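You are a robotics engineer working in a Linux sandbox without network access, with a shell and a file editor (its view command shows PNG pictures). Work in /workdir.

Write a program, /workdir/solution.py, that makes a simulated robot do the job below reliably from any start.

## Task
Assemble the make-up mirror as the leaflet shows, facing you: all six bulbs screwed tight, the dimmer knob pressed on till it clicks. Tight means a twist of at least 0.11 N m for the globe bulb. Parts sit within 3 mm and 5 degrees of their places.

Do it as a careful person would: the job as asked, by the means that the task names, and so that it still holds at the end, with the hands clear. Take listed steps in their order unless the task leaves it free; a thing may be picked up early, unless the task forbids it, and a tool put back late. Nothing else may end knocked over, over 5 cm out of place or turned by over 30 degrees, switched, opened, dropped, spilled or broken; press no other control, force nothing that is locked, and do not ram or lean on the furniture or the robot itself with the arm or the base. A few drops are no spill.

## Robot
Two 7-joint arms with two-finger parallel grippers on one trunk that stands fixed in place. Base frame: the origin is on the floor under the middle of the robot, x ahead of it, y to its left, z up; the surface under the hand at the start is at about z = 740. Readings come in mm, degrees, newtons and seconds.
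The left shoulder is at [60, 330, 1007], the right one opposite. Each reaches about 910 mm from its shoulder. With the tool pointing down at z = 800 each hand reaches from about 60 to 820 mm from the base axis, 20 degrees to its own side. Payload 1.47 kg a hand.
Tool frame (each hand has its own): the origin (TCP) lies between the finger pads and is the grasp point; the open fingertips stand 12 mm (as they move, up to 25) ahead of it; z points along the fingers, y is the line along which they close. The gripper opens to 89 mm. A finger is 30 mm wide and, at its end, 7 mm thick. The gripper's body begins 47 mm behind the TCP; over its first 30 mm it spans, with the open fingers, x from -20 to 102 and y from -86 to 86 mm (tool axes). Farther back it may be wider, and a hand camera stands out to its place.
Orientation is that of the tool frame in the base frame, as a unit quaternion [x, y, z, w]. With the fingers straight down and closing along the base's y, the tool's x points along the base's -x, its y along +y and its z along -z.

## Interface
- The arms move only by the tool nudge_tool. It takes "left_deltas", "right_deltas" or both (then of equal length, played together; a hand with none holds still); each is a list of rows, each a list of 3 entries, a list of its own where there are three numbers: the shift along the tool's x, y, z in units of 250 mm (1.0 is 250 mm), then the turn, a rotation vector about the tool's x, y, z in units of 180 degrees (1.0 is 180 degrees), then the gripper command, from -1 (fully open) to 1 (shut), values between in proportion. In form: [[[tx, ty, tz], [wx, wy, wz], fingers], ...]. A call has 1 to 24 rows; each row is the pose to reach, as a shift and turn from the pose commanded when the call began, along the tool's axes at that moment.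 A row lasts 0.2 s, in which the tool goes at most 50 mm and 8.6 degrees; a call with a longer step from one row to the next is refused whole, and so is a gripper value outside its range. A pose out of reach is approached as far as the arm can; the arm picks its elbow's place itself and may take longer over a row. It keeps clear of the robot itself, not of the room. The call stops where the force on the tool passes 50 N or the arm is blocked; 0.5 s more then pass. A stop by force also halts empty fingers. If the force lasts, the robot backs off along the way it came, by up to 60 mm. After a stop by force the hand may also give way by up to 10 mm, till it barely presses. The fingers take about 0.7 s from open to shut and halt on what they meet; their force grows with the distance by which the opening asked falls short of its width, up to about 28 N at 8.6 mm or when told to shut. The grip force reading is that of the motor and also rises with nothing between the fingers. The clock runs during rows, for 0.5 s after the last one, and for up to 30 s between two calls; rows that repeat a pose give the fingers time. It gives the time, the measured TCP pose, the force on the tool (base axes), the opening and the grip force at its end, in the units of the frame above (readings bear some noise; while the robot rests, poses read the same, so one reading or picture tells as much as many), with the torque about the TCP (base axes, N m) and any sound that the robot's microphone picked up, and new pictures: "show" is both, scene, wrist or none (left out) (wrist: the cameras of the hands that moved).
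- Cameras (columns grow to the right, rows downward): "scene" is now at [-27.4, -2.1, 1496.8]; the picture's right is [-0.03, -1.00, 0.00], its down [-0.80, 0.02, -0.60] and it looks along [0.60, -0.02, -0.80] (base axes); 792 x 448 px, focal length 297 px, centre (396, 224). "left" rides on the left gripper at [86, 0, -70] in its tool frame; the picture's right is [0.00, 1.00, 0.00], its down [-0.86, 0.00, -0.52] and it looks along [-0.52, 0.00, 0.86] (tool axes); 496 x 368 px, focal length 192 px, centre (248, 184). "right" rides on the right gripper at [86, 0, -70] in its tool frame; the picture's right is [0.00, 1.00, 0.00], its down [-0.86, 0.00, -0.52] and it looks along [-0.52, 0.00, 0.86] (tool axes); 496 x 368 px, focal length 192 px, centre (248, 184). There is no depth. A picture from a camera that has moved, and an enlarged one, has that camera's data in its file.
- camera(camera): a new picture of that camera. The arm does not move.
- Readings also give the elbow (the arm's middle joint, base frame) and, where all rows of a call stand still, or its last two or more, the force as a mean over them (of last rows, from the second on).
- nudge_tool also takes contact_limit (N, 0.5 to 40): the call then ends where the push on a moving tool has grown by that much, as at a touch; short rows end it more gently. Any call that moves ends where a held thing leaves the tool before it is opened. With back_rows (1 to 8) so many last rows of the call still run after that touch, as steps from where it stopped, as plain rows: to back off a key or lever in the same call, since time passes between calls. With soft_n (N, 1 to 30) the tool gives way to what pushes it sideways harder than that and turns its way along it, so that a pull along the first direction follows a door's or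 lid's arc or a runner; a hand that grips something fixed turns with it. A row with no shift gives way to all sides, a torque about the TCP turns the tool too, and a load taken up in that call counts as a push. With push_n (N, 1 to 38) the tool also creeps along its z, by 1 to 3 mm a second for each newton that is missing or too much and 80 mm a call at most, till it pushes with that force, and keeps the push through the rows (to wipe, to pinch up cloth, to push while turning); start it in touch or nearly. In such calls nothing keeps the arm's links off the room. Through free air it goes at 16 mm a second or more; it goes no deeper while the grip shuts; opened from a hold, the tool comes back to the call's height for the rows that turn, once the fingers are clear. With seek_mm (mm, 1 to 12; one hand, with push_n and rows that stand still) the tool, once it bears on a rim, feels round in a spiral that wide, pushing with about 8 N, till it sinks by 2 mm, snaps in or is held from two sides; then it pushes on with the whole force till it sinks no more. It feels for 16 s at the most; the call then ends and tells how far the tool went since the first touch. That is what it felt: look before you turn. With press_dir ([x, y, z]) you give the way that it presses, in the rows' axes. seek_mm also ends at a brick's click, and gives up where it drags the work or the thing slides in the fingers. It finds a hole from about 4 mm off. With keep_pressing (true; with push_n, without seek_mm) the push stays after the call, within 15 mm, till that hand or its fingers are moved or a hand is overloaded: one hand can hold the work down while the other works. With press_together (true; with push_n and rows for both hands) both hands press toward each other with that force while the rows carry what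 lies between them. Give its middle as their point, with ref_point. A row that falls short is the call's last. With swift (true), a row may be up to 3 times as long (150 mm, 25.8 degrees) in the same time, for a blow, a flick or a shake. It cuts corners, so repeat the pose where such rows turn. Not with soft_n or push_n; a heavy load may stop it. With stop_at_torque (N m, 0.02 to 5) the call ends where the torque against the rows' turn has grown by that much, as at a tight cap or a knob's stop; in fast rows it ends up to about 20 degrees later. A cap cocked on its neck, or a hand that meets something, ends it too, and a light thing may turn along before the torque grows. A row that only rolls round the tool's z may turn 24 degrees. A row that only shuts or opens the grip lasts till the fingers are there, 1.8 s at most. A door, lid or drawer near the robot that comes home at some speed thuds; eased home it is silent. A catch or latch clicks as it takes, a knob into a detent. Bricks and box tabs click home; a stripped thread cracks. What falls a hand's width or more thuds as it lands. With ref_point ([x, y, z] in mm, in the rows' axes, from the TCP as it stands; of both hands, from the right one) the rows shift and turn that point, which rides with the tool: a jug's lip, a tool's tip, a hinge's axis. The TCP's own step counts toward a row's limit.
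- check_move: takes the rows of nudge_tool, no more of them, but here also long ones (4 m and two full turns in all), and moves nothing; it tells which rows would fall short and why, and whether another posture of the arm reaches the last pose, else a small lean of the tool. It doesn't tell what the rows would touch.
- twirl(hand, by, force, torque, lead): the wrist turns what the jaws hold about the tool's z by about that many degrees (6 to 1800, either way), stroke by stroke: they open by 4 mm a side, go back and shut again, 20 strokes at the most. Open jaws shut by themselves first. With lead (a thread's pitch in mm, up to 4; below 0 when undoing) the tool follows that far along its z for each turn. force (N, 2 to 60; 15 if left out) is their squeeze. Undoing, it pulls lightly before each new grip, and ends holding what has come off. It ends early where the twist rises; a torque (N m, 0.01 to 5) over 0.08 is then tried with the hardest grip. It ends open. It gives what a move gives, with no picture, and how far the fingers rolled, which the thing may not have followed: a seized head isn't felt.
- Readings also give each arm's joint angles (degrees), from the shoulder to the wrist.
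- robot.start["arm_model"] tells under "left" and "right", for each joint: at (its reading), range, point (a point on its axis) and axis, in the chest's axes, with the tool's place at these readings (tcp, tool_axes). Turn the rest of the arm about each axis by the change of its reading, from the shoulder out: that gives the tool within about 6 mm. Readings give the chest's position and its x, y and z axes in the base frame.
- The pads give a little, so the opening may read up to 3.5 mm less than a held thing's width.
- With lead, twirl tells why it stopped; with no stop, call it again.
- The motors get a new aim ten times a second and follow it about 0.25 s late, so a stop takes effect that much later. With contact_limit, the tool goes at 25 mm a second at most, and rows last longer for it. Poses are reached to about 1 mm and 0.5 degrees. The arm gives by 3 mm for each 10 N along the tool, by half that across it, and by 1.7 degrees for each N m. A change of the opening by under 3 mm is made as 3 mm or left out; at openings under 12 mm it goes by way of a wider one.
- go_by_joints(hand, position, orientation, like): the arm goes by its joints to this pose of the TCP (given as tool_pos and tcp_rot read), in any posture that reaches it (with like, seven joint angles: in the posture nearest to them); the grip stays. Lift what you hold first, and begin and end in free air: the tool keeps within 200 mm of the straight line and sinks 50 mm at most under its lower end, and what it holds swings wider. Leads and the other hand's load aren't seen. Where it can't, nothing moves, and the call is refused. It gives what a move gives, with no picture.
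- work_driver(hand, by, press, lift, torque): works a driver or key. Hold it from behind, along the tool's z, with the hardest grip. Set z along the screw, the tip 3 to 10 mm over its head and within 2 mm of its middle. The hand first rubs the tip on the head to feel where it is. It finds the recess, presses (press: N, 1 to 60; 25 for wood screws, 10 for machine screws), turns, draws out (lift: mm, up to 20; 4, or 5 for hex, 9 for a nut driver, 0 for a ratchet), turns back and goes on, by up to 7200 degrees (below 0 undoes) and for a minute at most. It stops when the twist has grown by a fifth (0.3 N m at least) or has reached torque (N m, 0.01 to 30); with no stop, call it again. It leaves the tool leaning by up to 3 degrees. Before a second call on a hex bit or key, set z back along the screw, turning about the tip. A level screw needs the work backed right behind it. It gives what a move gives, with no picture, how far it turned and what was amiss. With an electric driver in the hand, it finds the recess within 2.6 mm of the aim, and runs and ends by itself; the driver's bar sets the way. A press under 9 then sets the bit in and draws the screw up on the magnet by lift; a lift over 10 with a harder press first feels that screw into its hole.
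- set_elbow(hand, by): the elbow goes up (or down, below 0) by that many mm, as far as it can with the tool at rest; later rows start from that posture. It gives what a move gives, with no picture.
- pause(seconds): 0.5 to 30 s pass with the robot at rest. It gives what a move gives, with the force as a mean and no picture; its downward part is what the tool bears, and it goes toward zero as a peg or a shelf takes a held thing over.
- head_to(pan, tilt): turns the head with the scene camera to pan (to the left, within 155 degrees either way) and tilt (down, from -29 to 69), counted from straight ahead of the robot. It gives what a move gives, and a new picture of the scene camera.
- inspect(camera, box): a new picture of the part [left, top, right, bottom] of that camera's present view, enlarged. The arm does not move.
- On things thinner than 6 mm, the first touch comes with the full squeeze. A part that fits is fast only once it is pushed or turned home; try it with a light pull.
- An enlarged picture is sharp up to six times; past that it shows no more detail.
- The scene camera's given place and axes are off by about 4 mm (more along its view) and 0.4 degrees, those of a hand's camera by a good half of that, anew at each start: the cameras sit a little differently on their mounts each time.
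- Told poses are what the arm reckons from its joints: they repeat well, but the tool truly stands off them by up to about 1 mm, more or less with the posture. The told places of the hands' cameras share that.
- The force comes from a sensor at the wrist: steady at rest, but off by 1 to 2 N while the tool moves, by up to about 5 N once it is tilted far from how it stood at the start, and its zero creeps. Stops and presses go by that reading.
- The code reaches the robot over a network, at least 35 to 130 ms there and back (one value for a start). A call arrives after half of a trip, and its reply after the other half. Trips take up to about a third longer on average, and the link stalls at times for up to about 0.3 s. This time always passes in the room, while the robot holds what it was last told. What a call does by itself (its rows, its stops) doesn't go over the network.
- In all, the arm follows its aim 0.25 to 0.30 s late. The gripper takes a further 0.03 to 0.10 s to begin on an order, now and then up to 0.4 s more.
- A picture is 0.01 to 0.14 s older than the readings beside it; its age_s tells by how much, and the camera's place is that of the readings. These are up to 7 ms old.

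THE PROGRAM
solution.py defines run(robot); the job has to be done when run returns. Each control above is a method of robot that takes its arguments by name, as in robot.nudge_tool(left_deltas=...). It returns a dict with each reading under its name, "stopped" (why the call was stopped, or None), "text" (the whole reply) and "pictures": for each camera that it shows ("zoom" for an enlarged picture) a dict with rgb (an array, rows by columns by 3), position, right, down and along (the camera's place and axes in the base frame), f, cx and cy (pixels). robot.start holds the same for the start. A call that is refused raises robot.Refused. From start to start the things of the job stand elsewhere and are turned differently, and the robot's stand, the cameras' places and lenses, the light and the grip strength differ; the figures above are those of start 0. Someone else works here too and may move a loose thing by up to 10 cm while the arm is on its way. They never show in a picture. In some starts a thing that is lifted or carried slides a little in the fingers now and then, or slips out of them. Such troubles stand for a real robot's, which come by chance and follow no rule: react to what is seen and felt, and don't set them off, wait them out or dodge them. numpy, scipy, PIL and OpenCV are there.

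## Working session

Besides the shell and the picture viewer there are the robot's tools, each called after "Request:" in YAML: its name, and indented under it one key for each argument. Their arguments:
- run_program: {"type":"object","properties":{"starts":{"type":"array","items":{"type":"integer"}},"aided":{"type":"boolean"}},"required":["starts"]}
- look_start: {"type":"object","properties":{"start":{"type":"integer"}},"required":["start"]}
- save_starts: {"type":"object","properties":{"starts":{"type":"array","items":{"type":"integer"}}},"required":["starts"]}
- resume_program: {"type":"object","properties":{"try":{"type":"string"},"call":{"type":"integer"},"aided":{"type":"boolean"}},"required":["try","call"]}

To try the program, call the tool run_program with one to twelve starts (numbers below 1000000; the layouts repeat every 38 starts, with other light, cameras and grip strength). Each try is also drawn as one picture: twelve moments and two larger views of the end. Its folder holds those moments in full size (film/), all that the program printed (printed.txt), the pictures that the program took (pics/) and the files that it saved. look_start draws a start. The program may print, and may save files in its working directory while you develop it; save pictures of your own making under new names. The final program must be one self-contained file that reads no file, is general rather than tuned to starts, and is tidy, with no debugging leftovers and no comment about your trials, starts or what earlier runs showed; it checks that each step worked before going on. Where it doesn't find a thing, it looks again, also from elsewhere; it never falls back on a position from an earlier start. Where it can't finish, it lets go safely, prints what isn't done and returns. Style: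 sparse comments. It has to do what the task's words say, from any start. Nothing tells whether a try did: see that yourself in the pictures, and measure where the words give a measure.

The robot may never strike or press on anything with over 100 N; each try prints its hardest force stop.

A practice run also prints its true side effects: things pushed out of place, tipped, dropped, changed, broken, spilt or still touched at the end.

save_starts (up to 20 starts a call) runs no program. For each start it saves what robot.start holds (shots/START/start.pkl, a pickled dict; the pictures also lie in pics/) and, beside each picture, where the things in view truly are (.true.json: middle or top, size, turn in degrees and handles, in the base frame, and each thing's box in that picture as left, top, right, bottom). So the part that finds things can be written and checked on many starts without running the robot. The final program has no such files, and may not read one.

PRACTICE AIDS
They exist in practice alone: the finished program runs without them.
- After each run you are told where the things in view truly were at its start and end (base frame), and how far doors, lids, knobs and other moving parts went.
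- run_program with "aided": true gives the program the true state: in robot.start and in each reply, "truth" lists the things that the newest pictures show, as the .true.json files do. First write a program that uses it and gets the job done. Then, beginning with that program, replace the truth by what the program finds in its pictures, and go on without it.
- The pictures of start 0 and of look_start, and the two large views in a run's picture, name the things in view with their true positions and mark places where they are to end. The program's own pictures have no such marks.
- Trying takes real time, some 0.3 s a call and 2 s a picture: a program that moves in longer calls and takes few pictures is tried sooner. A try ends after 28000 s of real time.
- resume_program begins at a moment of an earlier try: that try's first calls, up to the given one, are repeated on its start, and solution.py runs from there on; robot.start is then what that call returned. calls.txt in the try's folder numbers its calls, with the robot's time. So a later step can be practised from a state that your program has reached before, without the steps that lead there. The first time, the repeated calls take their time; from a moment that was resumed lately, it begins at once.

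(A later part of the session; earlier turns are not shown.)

View /workdir/v/a.png

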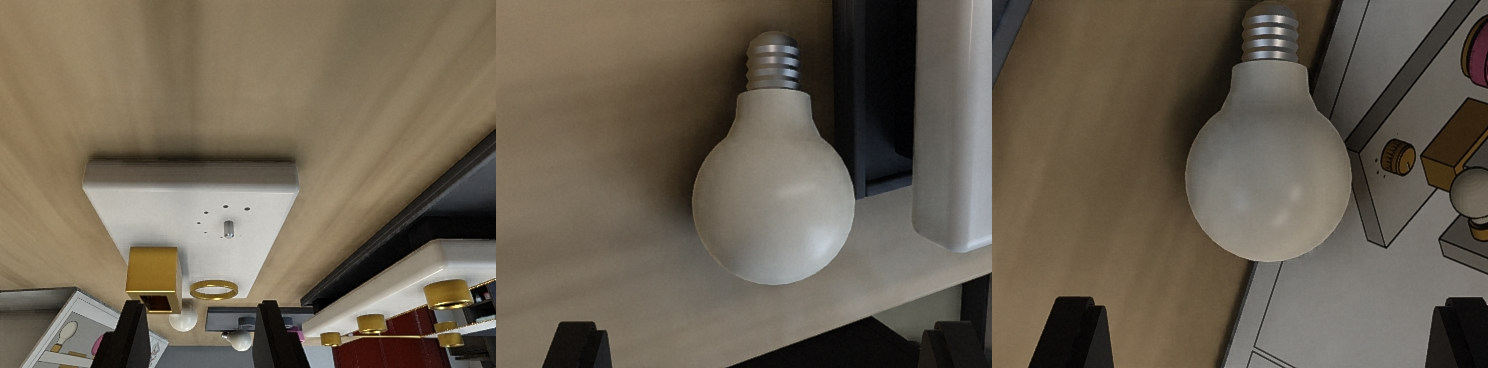

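```bash
cd /workdir; ls; wc -l src/*.py; cat dev/mk.sh; cat dev/e16.py; ls runs | tail -20
```

```text
dev
pics
runs
shots
solution.py
src
start0
v
   107 src/a_math.py
   404 src/b_arm.py
   276 src/c_picture.py
   147 src/d_parts.py
   207 src/e_find.py
   343 src/f_bench.py
   155 src/g_job.py
   172 src/h_foot.py
   140 src/i_frame.py
   195 src/j_bulbs.py
   104 src/k_run.py
  2250 total
cd /workdir; cat src/*.py dev/dbg.py dev/$1.py > solution.py; python3 -c "import ast;ast.parse(open('solution.py').read())"
def run(robot):
    go(begin(robot))
029_start1
029_start11
029_start2
029_start6
030_start1
030_start11
030_start3
030_start6
031_start0
031_start2
031_start4
031_start5
032_start0
032_start5
033_start0
034_start4
034_start7
034_start8
034_start9
035_start7
```

```bash
cd /workdir; sh dev/mk.sh e16; cat src/k_run.py; cat src/f_bench.py
```

```text
    # -- setbacks

    def sweep(self, kind):
        """Looks over the table with the hands' cameras while something of this kind is missing."""
        for x, y in ((330, 200), (130, 330), (480, 160), (380, 430), (130, 100)):
            for arm in self.arms:
                if not self.missing(kind):
                    return
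                point = self.table + (x, y * arm.sign, 0)
                arm.other.park()
                try:
                    picture = self.look_round(arm, point, reach=190)
                except Cramped:
                    continue
                if kind in ROUND:
                    self.note_round(kind, picture, point, 190)
                elif kind != 'bulb':
                    (self.note_foot if kind == 'foot' else self.note_frame)(picture, point, 190)

    def search(self, kind):
        """Looks for a missing thing with the scene camera, then with the hands' cameras."""
        self.survey()
        self.sweep(kind)
        if not self.loose(kind):
            raise Trouble(f'no {kind} is to be seen')

    def set_down(self, arm):
        """Puts the held thing back where it was taken, or failing that straight down."""
        T = arm.source
        try:
            if arm.held != 'foot':
                arm.travel(*[shift(0, 0, up) @ T @ arm.grasp for up in (60, 0)])
                arm.move(shift(0, 0, 17) @ T @ arm.grasp, step=20)
                if self.holder_under(T[:3, 3]):
                    arm.insert(T, -Z, 4.5)
        except Slipped:
            return
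        except Trouble as trouble:
            print(f'Setback: {trouble}.')
        arm.move(shift(0, 0, TABLE - arm.pose[2, 3]) @ arm.pose, step=5, contact_limit=2.5)

    def clear_hand(self, arm):
        """Lets go of what the hand holds, unless it is the frame, and draws it back from what is near."""
        if arm.held and arm.opening > 10:
            if arm is self.bearer:
                return arm.move(shift(0, 0, 40) @ arm.pose, step=10, contact_limit=15)
            self.set_down(arm)
        arm.held = None
        if arm.width < arm.opening - 3:
            arm.grip(min(89, arm.opening + 10))
        if self.room.hand_clearance(arm.pose, arm.balls()) < 30:
            arm.move(arm.pose @ shift(0, 0, -65), step=15, contact_limit=15)

    def next_step(self):
        if not self.calibrated:
            return self.prepare
        if 'knob' in self.fitted and 'foot' in self.fitted and not self.snaps:
            return self.press_knob
        for name, step in (('foot', self.turn_foot), ('knob', self.fit_knob), ('dish', self.fit_dish), ('frame', self.fit_frame)):
            if name not in self.fitted:
                if self.bearer:
                    return step if name == 'frame' else self.lay_frame
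                return step if name in self.places else lambda: self.search(name)
        return self.fit_bulb if len(self.tight) < 6 else None if self.righted else self.right_frame

    def work(self):
        """Takes the steps in their order; after a setback it clears the hands, looks again and goes on."""
        unsure = False
        while self.in_a_row < 6 and self.setbacks < 25:
            try:
                if unsure:
                    for arm in self.arms:
                        self.clear_hand(arm)
                    self.survey() if self.calibrated else None
                    unsure = False
                step = self.next_step()
                if step is None:
                    self.survey()
                    if self.next_step() is None:
                        return
                else:
                    step()
                    self.in_a_row = 0
            except Exception as trouble:
                print(f'Setback: {trouble}.')
                self.in_a_row, self.setbacks, unsure = self.in_a_row + 1, self.setbacks + 1, True

    def finish(self):
        for arm in self.arms:
            for act in (self.lay_frame if self.bearer else lambda: None, lambda: self.clear_hand(arm), arm.park):
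                try:
                    act()
                except Exception as trouble:
                    print(f'Setback: {trouble}.')
        undone = [f'the {name} is not in place' for name in ('foot', 'knob', 'dish', 'frame') if name not in self.fitted]
        undone += [f'{6 - len(self.tight)} of the bulbs are not tight'] * (len(self.tight) < 6)
        print('Not done: ' + '; '.join(undone) + '.' if undone else 'The mirror is assembled and all six bulbs are tight.')


def run(robot):
    job = Job(robot)
    job.work()
    job.finish()


# ---------------------------------------------------------------- the bench

ROUND = {'knob': (knob_outline, np.add(GOLD, (.4, 0, 0)), 13, 18), 'dish': (dish_outline, PINK, 28, 26)}


def leaning(point, tilt, toward, roll):
    """A pose at a point whose z points down, leaning toward a heading."""
    return shift(point) @ turn(Z, toward) @ turn(Y, 180 - tilt) @ turn(Z, roll)


class Bench:
    """The robot at its table: what stands where, and the ways to look, take and put."""

    def __init__(self, robot):
        self.robot, self.state = robot, robot.start
        self.room = Room({'mast': [(shift(-80, 0, 1100), (90, 70, 500), 0)],
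                          'table': [(shift(0, 0, TABLE - 500), (2000, 2000, 500), 0)]})
        self.left, self.right = self.arms = Arm(self, 'left'), Arm(self, 'right')
        self.left.other, self.right.other = self.right, self.left
        self.scene = self.table = None
        self.places, self.fitted, self.seen = {}, set(), set()
        self.count = self.setbacks = self.in_a_row = self.snaps = 0

    def call(self, name, **arguments):
        self.state = {**self.state, **getattr(self.robot, name)(**arguments)}
        self.snaps += 'heard: snap' in self.state['text']
        return self.state

    def note(self, name, T):
        self.places[name] = T
        self.room.things[name] = [(T @ S, half, r) for S, half, r in SHAPES[name.split()[0]]]
        for part in self.fitted & set(SEATS) if name == 'foot' else ():
            self.note(part, T @ SEATS[part])

    def add(self, kind, T):
        self.count += 1
        self.note(f'{kind} {self.count}', T)
        return f'{kind} {self.count}'

    def forget(self, *names):
        for name in names:
            self.places.pop(name, None)
            self.room.things.pop(name, None)

    def loose(self, kind):
        return [name for name in self.places if name.startswith(kind) and name not in self.fitted]

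    def missing(self, kind):
        return sum(name.startswith(kind) for name in self.places) < (6 if kind == 'bulb' else 1)

    def spot(self, name):
        return self.places[name][:3, 3]

    @property
    def bearer(self):
        """The arm that holds the frame, if any."""
        return next((arm for arm in self.arms if arm.held == 'frame'), None)

    def arms_by(self, point):
        return self.arms if point[1] > self.table[1] else self.arms[::-1]

    def free(self, point, *names):
        """Whether a point lies over the table and not over the large things."""
        areas = {'frame': (shift(0, 0, 0), (96, 118)), 'foot': (shift(0, 0, 0), (98, 55)), 'leaflet': (shift(300, 0, 0), (305, 240))}
        return (abs(point[1] - self.table[1]) < TABLE_HALF - 15 and point[0] > self.table[0] - 40 and
                not any(within(self.places[n] @ S, half, point) for n, (S, half) in areas.items()
                        if n in self.places and n not in names and self.places[n][2, 2] > .9))

    def screened(self, picture, point):
        """Whether the dish or the standing frame, which mirrors things, lies on the way from the camera to a point."""
        way = point + (picture.pose[:3, 3] - point) * np.linspace(0, 1, 150)[:, None]
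        screens = [('dish', (0, 0, -13), (18, 18, 18))] + [('frame', (0, 0, 30), (100, 122, 45))] * ('frame' in self.fitted)
        return any((np.abs(apply(inv(self.places[name]), way) - middle) < half).all(1).any()
                   for name, middle, half in screens if name in self.places)

    def floor(self, point):
        on_board = any(within(self.places[name], (110, 75), point) for name in self.loose('board'))
        return BOARD_TOP if on_board else TABLE

    # -- the scene camera

    def find_walls(self):
        self.call('head_to', pan=0, tilt=52)
        self.scene = Camera(self, 'scene', lambda: np.eye(4))
        self.table = find_table(Picture(self.scene.lens, self.scene))
        x, y = self.table[:2]
        self.room.things['walls'] = [(shift(0, y - TABLE_HALF - 485, 1000), (2000, 500, 2000), 0),
                                     (shift(x + TABLE_DEPTH + 470, 0, 1000), (500, 2000, 2000), 0),
                                     (shift(x + 660, y + TABLE_HALF + 485, 1000), (500, 500, 2000), 0)]

    def survey(self):
        """Draws both arms back and notes everything that isn't fitted yet."""
        for arm in self.arms:
            arm.park()
        centre, reach = self.table + (330, 0, 0), 700
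        picture = self.scene.overview([self.table + (x, y, 0) for x in (-30, 680) for y in (-570, 570)])
        if 'leaflet' not in self.places:
            self.room.things['cloth'] = find_cloth(picture, centre, reach)
            score, T = find_leaflet(picture, centre, 400)
            if score > .6:
                self.note('leaflet', T)
        if 'frame' not in self.fitted and not self.bearer:
            self.note_frame(picture, centre, reach)
        self.note_foot(picture, centre, reach)
        self.note_boards(picture, centre, reach)
        if 'dish' in self.fitted and 'foot' in self.places and match(picture, dish_outline, [self.places['dish']], 4)[0] < .25:
            self.fitted.remove('dish')
        for name in ROUND:
            if name not in self.fitted and not self.note_round(name, picture, centre, reach):
                self.forget(name)
        self.note_globes(picture, centre, reach)

    def note_frame(self, picture, centre, reach):
        score, T = find_frame(picture, centre, reach)
        for name in ('frame', 'rest') if score > .5 else ():
            self.note(name, T)
        if score <= .5:
            self.forget('frame')

    def note_foot(self, picture, centre, reach):
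        """Finds the foot, unless it still stands where it was put."""
        if 'foot' in self.fitted or 'frame' in self.fitted:
            share, T = fit_foot(picture, self.places['foot'])
            if share > .4 and norm(T[:3, 3] - self.spot('foot')) < 4:
                return
        if 'frame' in self.fitted:
            score, T = match(picture, foot_outline, [self.places['foot'] @ turn(Z, a) for a in range(-30, 31, 3)], 120, 4)
            share, T = fit_foot(picture, T)
            return self.note('foot', T) if share > .4 else None
        self.fitted.discard('foot')
        score, T = find_foot(picture, centre, reach, lambda p: self.free(p, 'foot'))
        self.note('foot', T) if score > .5 else self.forget('foot')

    def note_boards(self, picture, centre, reach):
        rest = self.places.get('rest', shift(0, 0, 0)) @ shift(0, -35, 0)
        for _, T in find_boards(picture, centre, reach, lambda p: self.free(p) and not within(rest, (105, 165), p)):
            known = [name for name in self.loose('board') if norm(self.spot(name) - T[:3, 3]) < 150]
            if known:
                self.move_board(known[0], T @ turn(Z, 180 * (T[:3, 0] @ self.places[known[0]][:3, 0] < 0)))
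            elif len(self.loose('board')) < 2:
                self.add('board', T)
                for mouth in holders_on(picture, T):
                    self.add('holder', shift(mouth))

    def holders_of(self, board):
        """A board's holders, with their places on it."""
        T = self.places[board]
        return {name: apply(inv(T), self.spot(name)) for name in self.loose('holder') if within(T, (110, 75), self.spot(name))}

    def move_board(self, board, T):
        for name, mouth in self.holders_of(board).items():
            self.note(name, shift(apply(T, mouth)))
        self.note(board, T)

    def note_round(self, name, picture, centre, reach):
        outline, kind, radius, height = ROUND[name]
        score, T = find_round(picture, outline, kind, radius, BOARD_TOP + height, centre, reach, self.free)
        if score < .6:
            return False
        T = shift(picture.on_plane(picture.project(T[:3, 3]), (self.floor(T[:3, 3]) + height) * Z))
        self.note(name, settle(picture, outline, T, 0)[1])
        return True

    def note_globes(self, picture, centre, reach):
        """Notes the bulbs in view, and keeps those that may be hidden while any are missing."""
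        known = [self.places[name] for name in self.loose('bulb')]
        self.forget(*self.loose('bulb'))
        for score, T in find_globes(picture, centre, reach, self.free):
            point = T[:3, 3]
            if self.screened(picture, point) or score < .75 and fit_globe(self.scene.look(point, 30), point)[0] < .5:
                continue
            standing = picture.on_plane(picture.project(point), (BOARD_TOP + BULB_TIP) * Z)
            if all(norm((standing - self.spot(h))[:2]) > 12 for h in self.loose('holder')):
                standing = picture.on_plane(picture.project(point), (self.floor(point) + GLOBE) * Z)
            self.add('bulb', bulb_at(standing, -Z))
        for T in known:
            if self.missing('bulb') and all(norm(self.spot(name) - T[:3, 3]) > 35 for name in self.loose('bulb')):
                self.add('bulb', T)

    # -- the hand cameras

    def calibrate(self, arm):
        """Finds how a hand's camera sits, from three views of the frame with the wrist rolled."""
        F = self.places['frame']
        middle = apply(F, 25 * Z)
        toward = yaw_of(pointing(middle, Z, middle - arm.chain.points[1]))
        views = [(tilt / 10, [leaning(middle, tilt, toward, roll + sense * d) @ shift(0, 0, -215) for d in (0, 100, 200)])
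                 for tilt in (0, 15, 30) for roll in range(0, 360, 60) for sense in (1, -1)]
        views = [(cost + arm.strain(poses[0]), poses) for cost, poses in views]
        pictures = []
        first, second, _ = views[arm.reach(views)][1]
        for _ in range(3):
            if pictures:
                arm.roll(rotvec(inv(first) @ second)[2])
            pictures.append(arm.camera.look(apply(F, SOCKETS), 35))
        score, F = find_frame(pictures[0], middle, 110)
        arm.camera.mount = np.zeros(6)
        share = 0
        if score > .4:
            share, F = fit(pictures, frame_outline, F, (8, 8, .3, .1, .1, 2), 8, mount=(2.5, 2.5, 5, .25, .25, .25))
        if share < .65:
            arm.camera.mount = np.zeros(6)
            raise Trouble(f'the {arm.side} camera does not see the frame well')
        self.note('frame', F)

    def hover(self, arm, point, distance=250, away=None):
        """Brings the hand's camera over a point."""
        toward = yaw_of(pointing(point, Z, point - arm.chain.points[1])) if away is None else away
        views = [(tilt / 12, leaning(point, tilt, toward, roll) @ shift(0, 0, -distance) @ inv(arm.camera.offset))
                 for tilt in ((0, 15, 30) if away is None else (20, 30)) for roll in range(0, 360, 30)]
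        arm.reach([(cost + arm.strain(T), [T]) for cost, T in views], width=89)

    def look_round(self, arm, point, away=None, reach=125):
        """Looks down on a point and notes anew the loose things near it."""
        self.hover(arm, point, away=away)
        picture = arm.camera.look(point, reach + 25)
        for name in self.loose('board'):
            if norm(self.spot(name) - point) < reach + 110:
                self.check_board(arm, name, picture)
        for name in ROUND:
            if name in self.loose(name) and norm(self.spot(name) - point) < reach:
                self.note_round(name, picture, self.spot(name), 110)
        known = {name: self.places[name] for name in self.loose('bulb')}
        self.forget(*[name for name, T in known.items() if norm((T[:3, 3] - point)[:2]) < reach - 30])
        for score, T in find_globes(picture, point, reach, self.free):
            share, centre = fit_globe(picture, T[:3, 3])
            if share < .5 or not -6 < centre[2] - TABLE - GLOBE < 60 or self.screened(picture, centre):
                continue
            close = arm.camera.look(centre, 48)
            centre = fit_globe(close, centre)[1]
            T = bulb_at(centre, -Z)
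            if not self.holder_under(centre):
                T = fit_bulb(close, bulb_at(centre, bulb_axis([(close, centre)])[1]))[1]
            same = [name for name, K in known.items() if norm(K[:3, 3] - centre) < 30]
            name = same[0] if same else self.add('bulb', T)
            self.note(name, T)
            if angle(close.eye(T), Z) < 135 or self.holder_under(centre):
                self.seen.add(name)
        return picture

    def check_board(self, arm, name, picture):
        """Follows a board, with its holders, to where a picture shows it past the fingers and the things on it."""
        T, fingers = self.places[name], hand_balls(arm.opening)
        eye, fingers = picture.eye(T), fingers[fingers[:, 2] > -70]
        rows = np.vstack([board_outline(eye)] + [holder_outline(eye - m) + np.r_[m, np.zeros(9)] for m in self.holders_of(name).values()])
        covers = [(apply(arm.pose, ball[:3]), ball[3]) for ball in fingers]
        covers += [(self.spot(thing), radius) for kind, radius in (('bulb', GLOBE), ('knob', 15), ('dish', 32)) for thing in self.loose(kind)]
        for centre, radius in covers:
            sight, edges = apply(inv(T), centre) - eye, rows[:, :3] - eye
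            rows = rows[norm(unit(edges) - unit(sight)) > radius / norm(sight) + 4 / norm(edges)]
        if len(picture.trace(rows, T)[0]) < 25:
            return
        guesses = T, match(picture, lambda eye: rows, [T @ turn(Z, a) for a in range(-3, 4)], 10)[1]
        share, found = max((settle(picture, lambda eye: rows, guess) for guess in guesses),
                           key=lambda f: f[0] - .02 * norm(f[1][:3, 3] - T[:3, 3]))
        if share > .55:
            self.move_board(name, found)

    def holder_under(self, centre):
        near = [h for h in self.loose('holder') if norm(self.spot(h) + (BULB_TIP - 13) * Z - centre) < 13]
        return near[0] if near else None

    # -- taking and putting

    def roomy(self, poses, width, skip=(), up=(14, 30, 50)):
        """The least gap that the hand keeps on its ways to each of these poses: along its z, and from above."""
        poses = np.asarray(poses)
        lanes = [poses @ shift(0, 0, -back) for back in (0, 12, 25, 45, 70)] + [shift(0, 0, z) @ poses for z in up]
        gaps = np.full(len(poses), 200.)
        for lane in lanes:
            gaps[gaps > 0] = np.minimum(gaps[gaps > 0], self.room.hand_clearance(lane[gaps > 0], hand_balls(width), skip))
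        return gaps

    def hidden(self, arm, poses, name):
        """Whether something stands between a thing and the hand's camera in each of these poses."""
        eyes = (poses @ arm.camera.offset)[:, :3, 3]
        sights = self.spot(name) + (eyes - self.spot(name))[:, None] * np.linspace(.1, .6, 9)[:, None]
        return self.room.clearance(sights, 0, (name, 'table', *self.loose('board'), *self.loose('holder'), *self.fitted & set(SEATS))) < 9

    def take(self, arm, name, grasps, size, refit, view=48, square=False):
        """Grips a thing by the best of (cost, grasp in its own frame, poses it is to pass); gives that one's index."""
        width, T = size + 11, self.places[name]
        poses = T @ np.array([grasp[1] for grasp in grasps])
        gaps, blind = self.roomy(poses, width), self.hidden(arm, poses @ shift(0, 0, -70), name)
        costs = arm.strain(poses) + np.where(gaps > .5, np.maximum(0, 4 - gaps), np.inf) + 5 * blind
        index = arm.reach([(c + cost, [P @ shift(0, 0, -70), P] + [S @ G for S in then or [shift(0, 0, 55) @ T]])
                           for c, P, (cost, G, then) in zip(costs, poses, grasps)], width=width)
        share, found = refit(arm.camera.look(T[:3, 3], view), T)
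        if blind[index] and share < .6:
            found = T
        elif share < .45 or norm(found[:3, 3] - T[:3, 3]) > 14:
            self.seen.discard(name)
            raise Moved(f'the {name.split()[0]} is not where it was')
        self.note(name, found)
        moved = found @ inv(T)
        P = (moved if square else shift(found[:3, 3] - T[:3, 3]) @ turn(Z, rotvec(moved)[2], T[:3, 3])) @ poses[index]
        arm.move(P @ shift(0, 0, -32))
        if arm.move(P, step=5, settle=1, contact_limit=5):
            if norm((P - arm.pose)[:3, 3]) > 4:
                raise Trouble(f'the fingers met something by the {name.split()[0]}')
            arm.move(shift(0, 0, 1.5) @ arm.pose, settle=1)
        if abs(arm.grip(0) - size + 1.5) > 4:
            arm.grip(width)
            raise Trouble(f'the fingers missed the {name.split()[0]}')
        arm.held, arm.grasp, arm.source = name, inv(found) @ arm.pose, found
        self.forget(name)
        return index

    def lift(self, arm):
        """Lifts the held thing, at first slanting away from what overhangs it."""
        def way(aside):
            return [shift(aside + up * Z) @ arm.pose for up in (13, 55)]

        def gap(aside):
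            return min(0, self.room.hand_clearance(between([arm.pose, *way(aside)], 5, 8)[1:], arm.balls()).min())

        asides = [0 * Z] + [14 * spoke for spoke in spokes(8) if not self.holder_under(arm.load[:3, 3])]
        arm.move(*way(max(asides, key=lambda aside: gap(aside) - norm(aside) / 7)), step=20, settle=1)

    def check_hold(self, arm, size, refit):
        """Looks how the held thing sits in the fingers."""
        share, T = refit(arm.camera.look(arm.load[:3, 3], size / 2 + 28), arm.load)
        if abs(arm.opening - size + 1.5) > 5:
            raise Slipped(f'the {arm.held.split()[0]} left the fingers')
        if share > .45:
            arm.grasp = inv(T) @ arm.pose
        if share > .7 and arm.held.startswith('bulb'):
            self.centre(arm)

    def centre(self, arm):
        """Trims the camera's mount by a held globe, which lies midway between the fingers."""
        off = .7 * np.clip(inv(arm.grasp)[1, 3], -1, 1)
        arm.camera.mount = arm.camera.mount + off * np.array([-1.62, 0, 0, 0, .31, 0])
        arm.grasp = arm.grasp @ shift(0, off, 0)

    def release(self, arm, width, back=65):
        name, T = arm.held, arm.load
        arm.grip(width)
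        arm.held = None
        self.note(name, T)
        arm.move(arm.pose @ shift(0, 0, -back), step=25)
```

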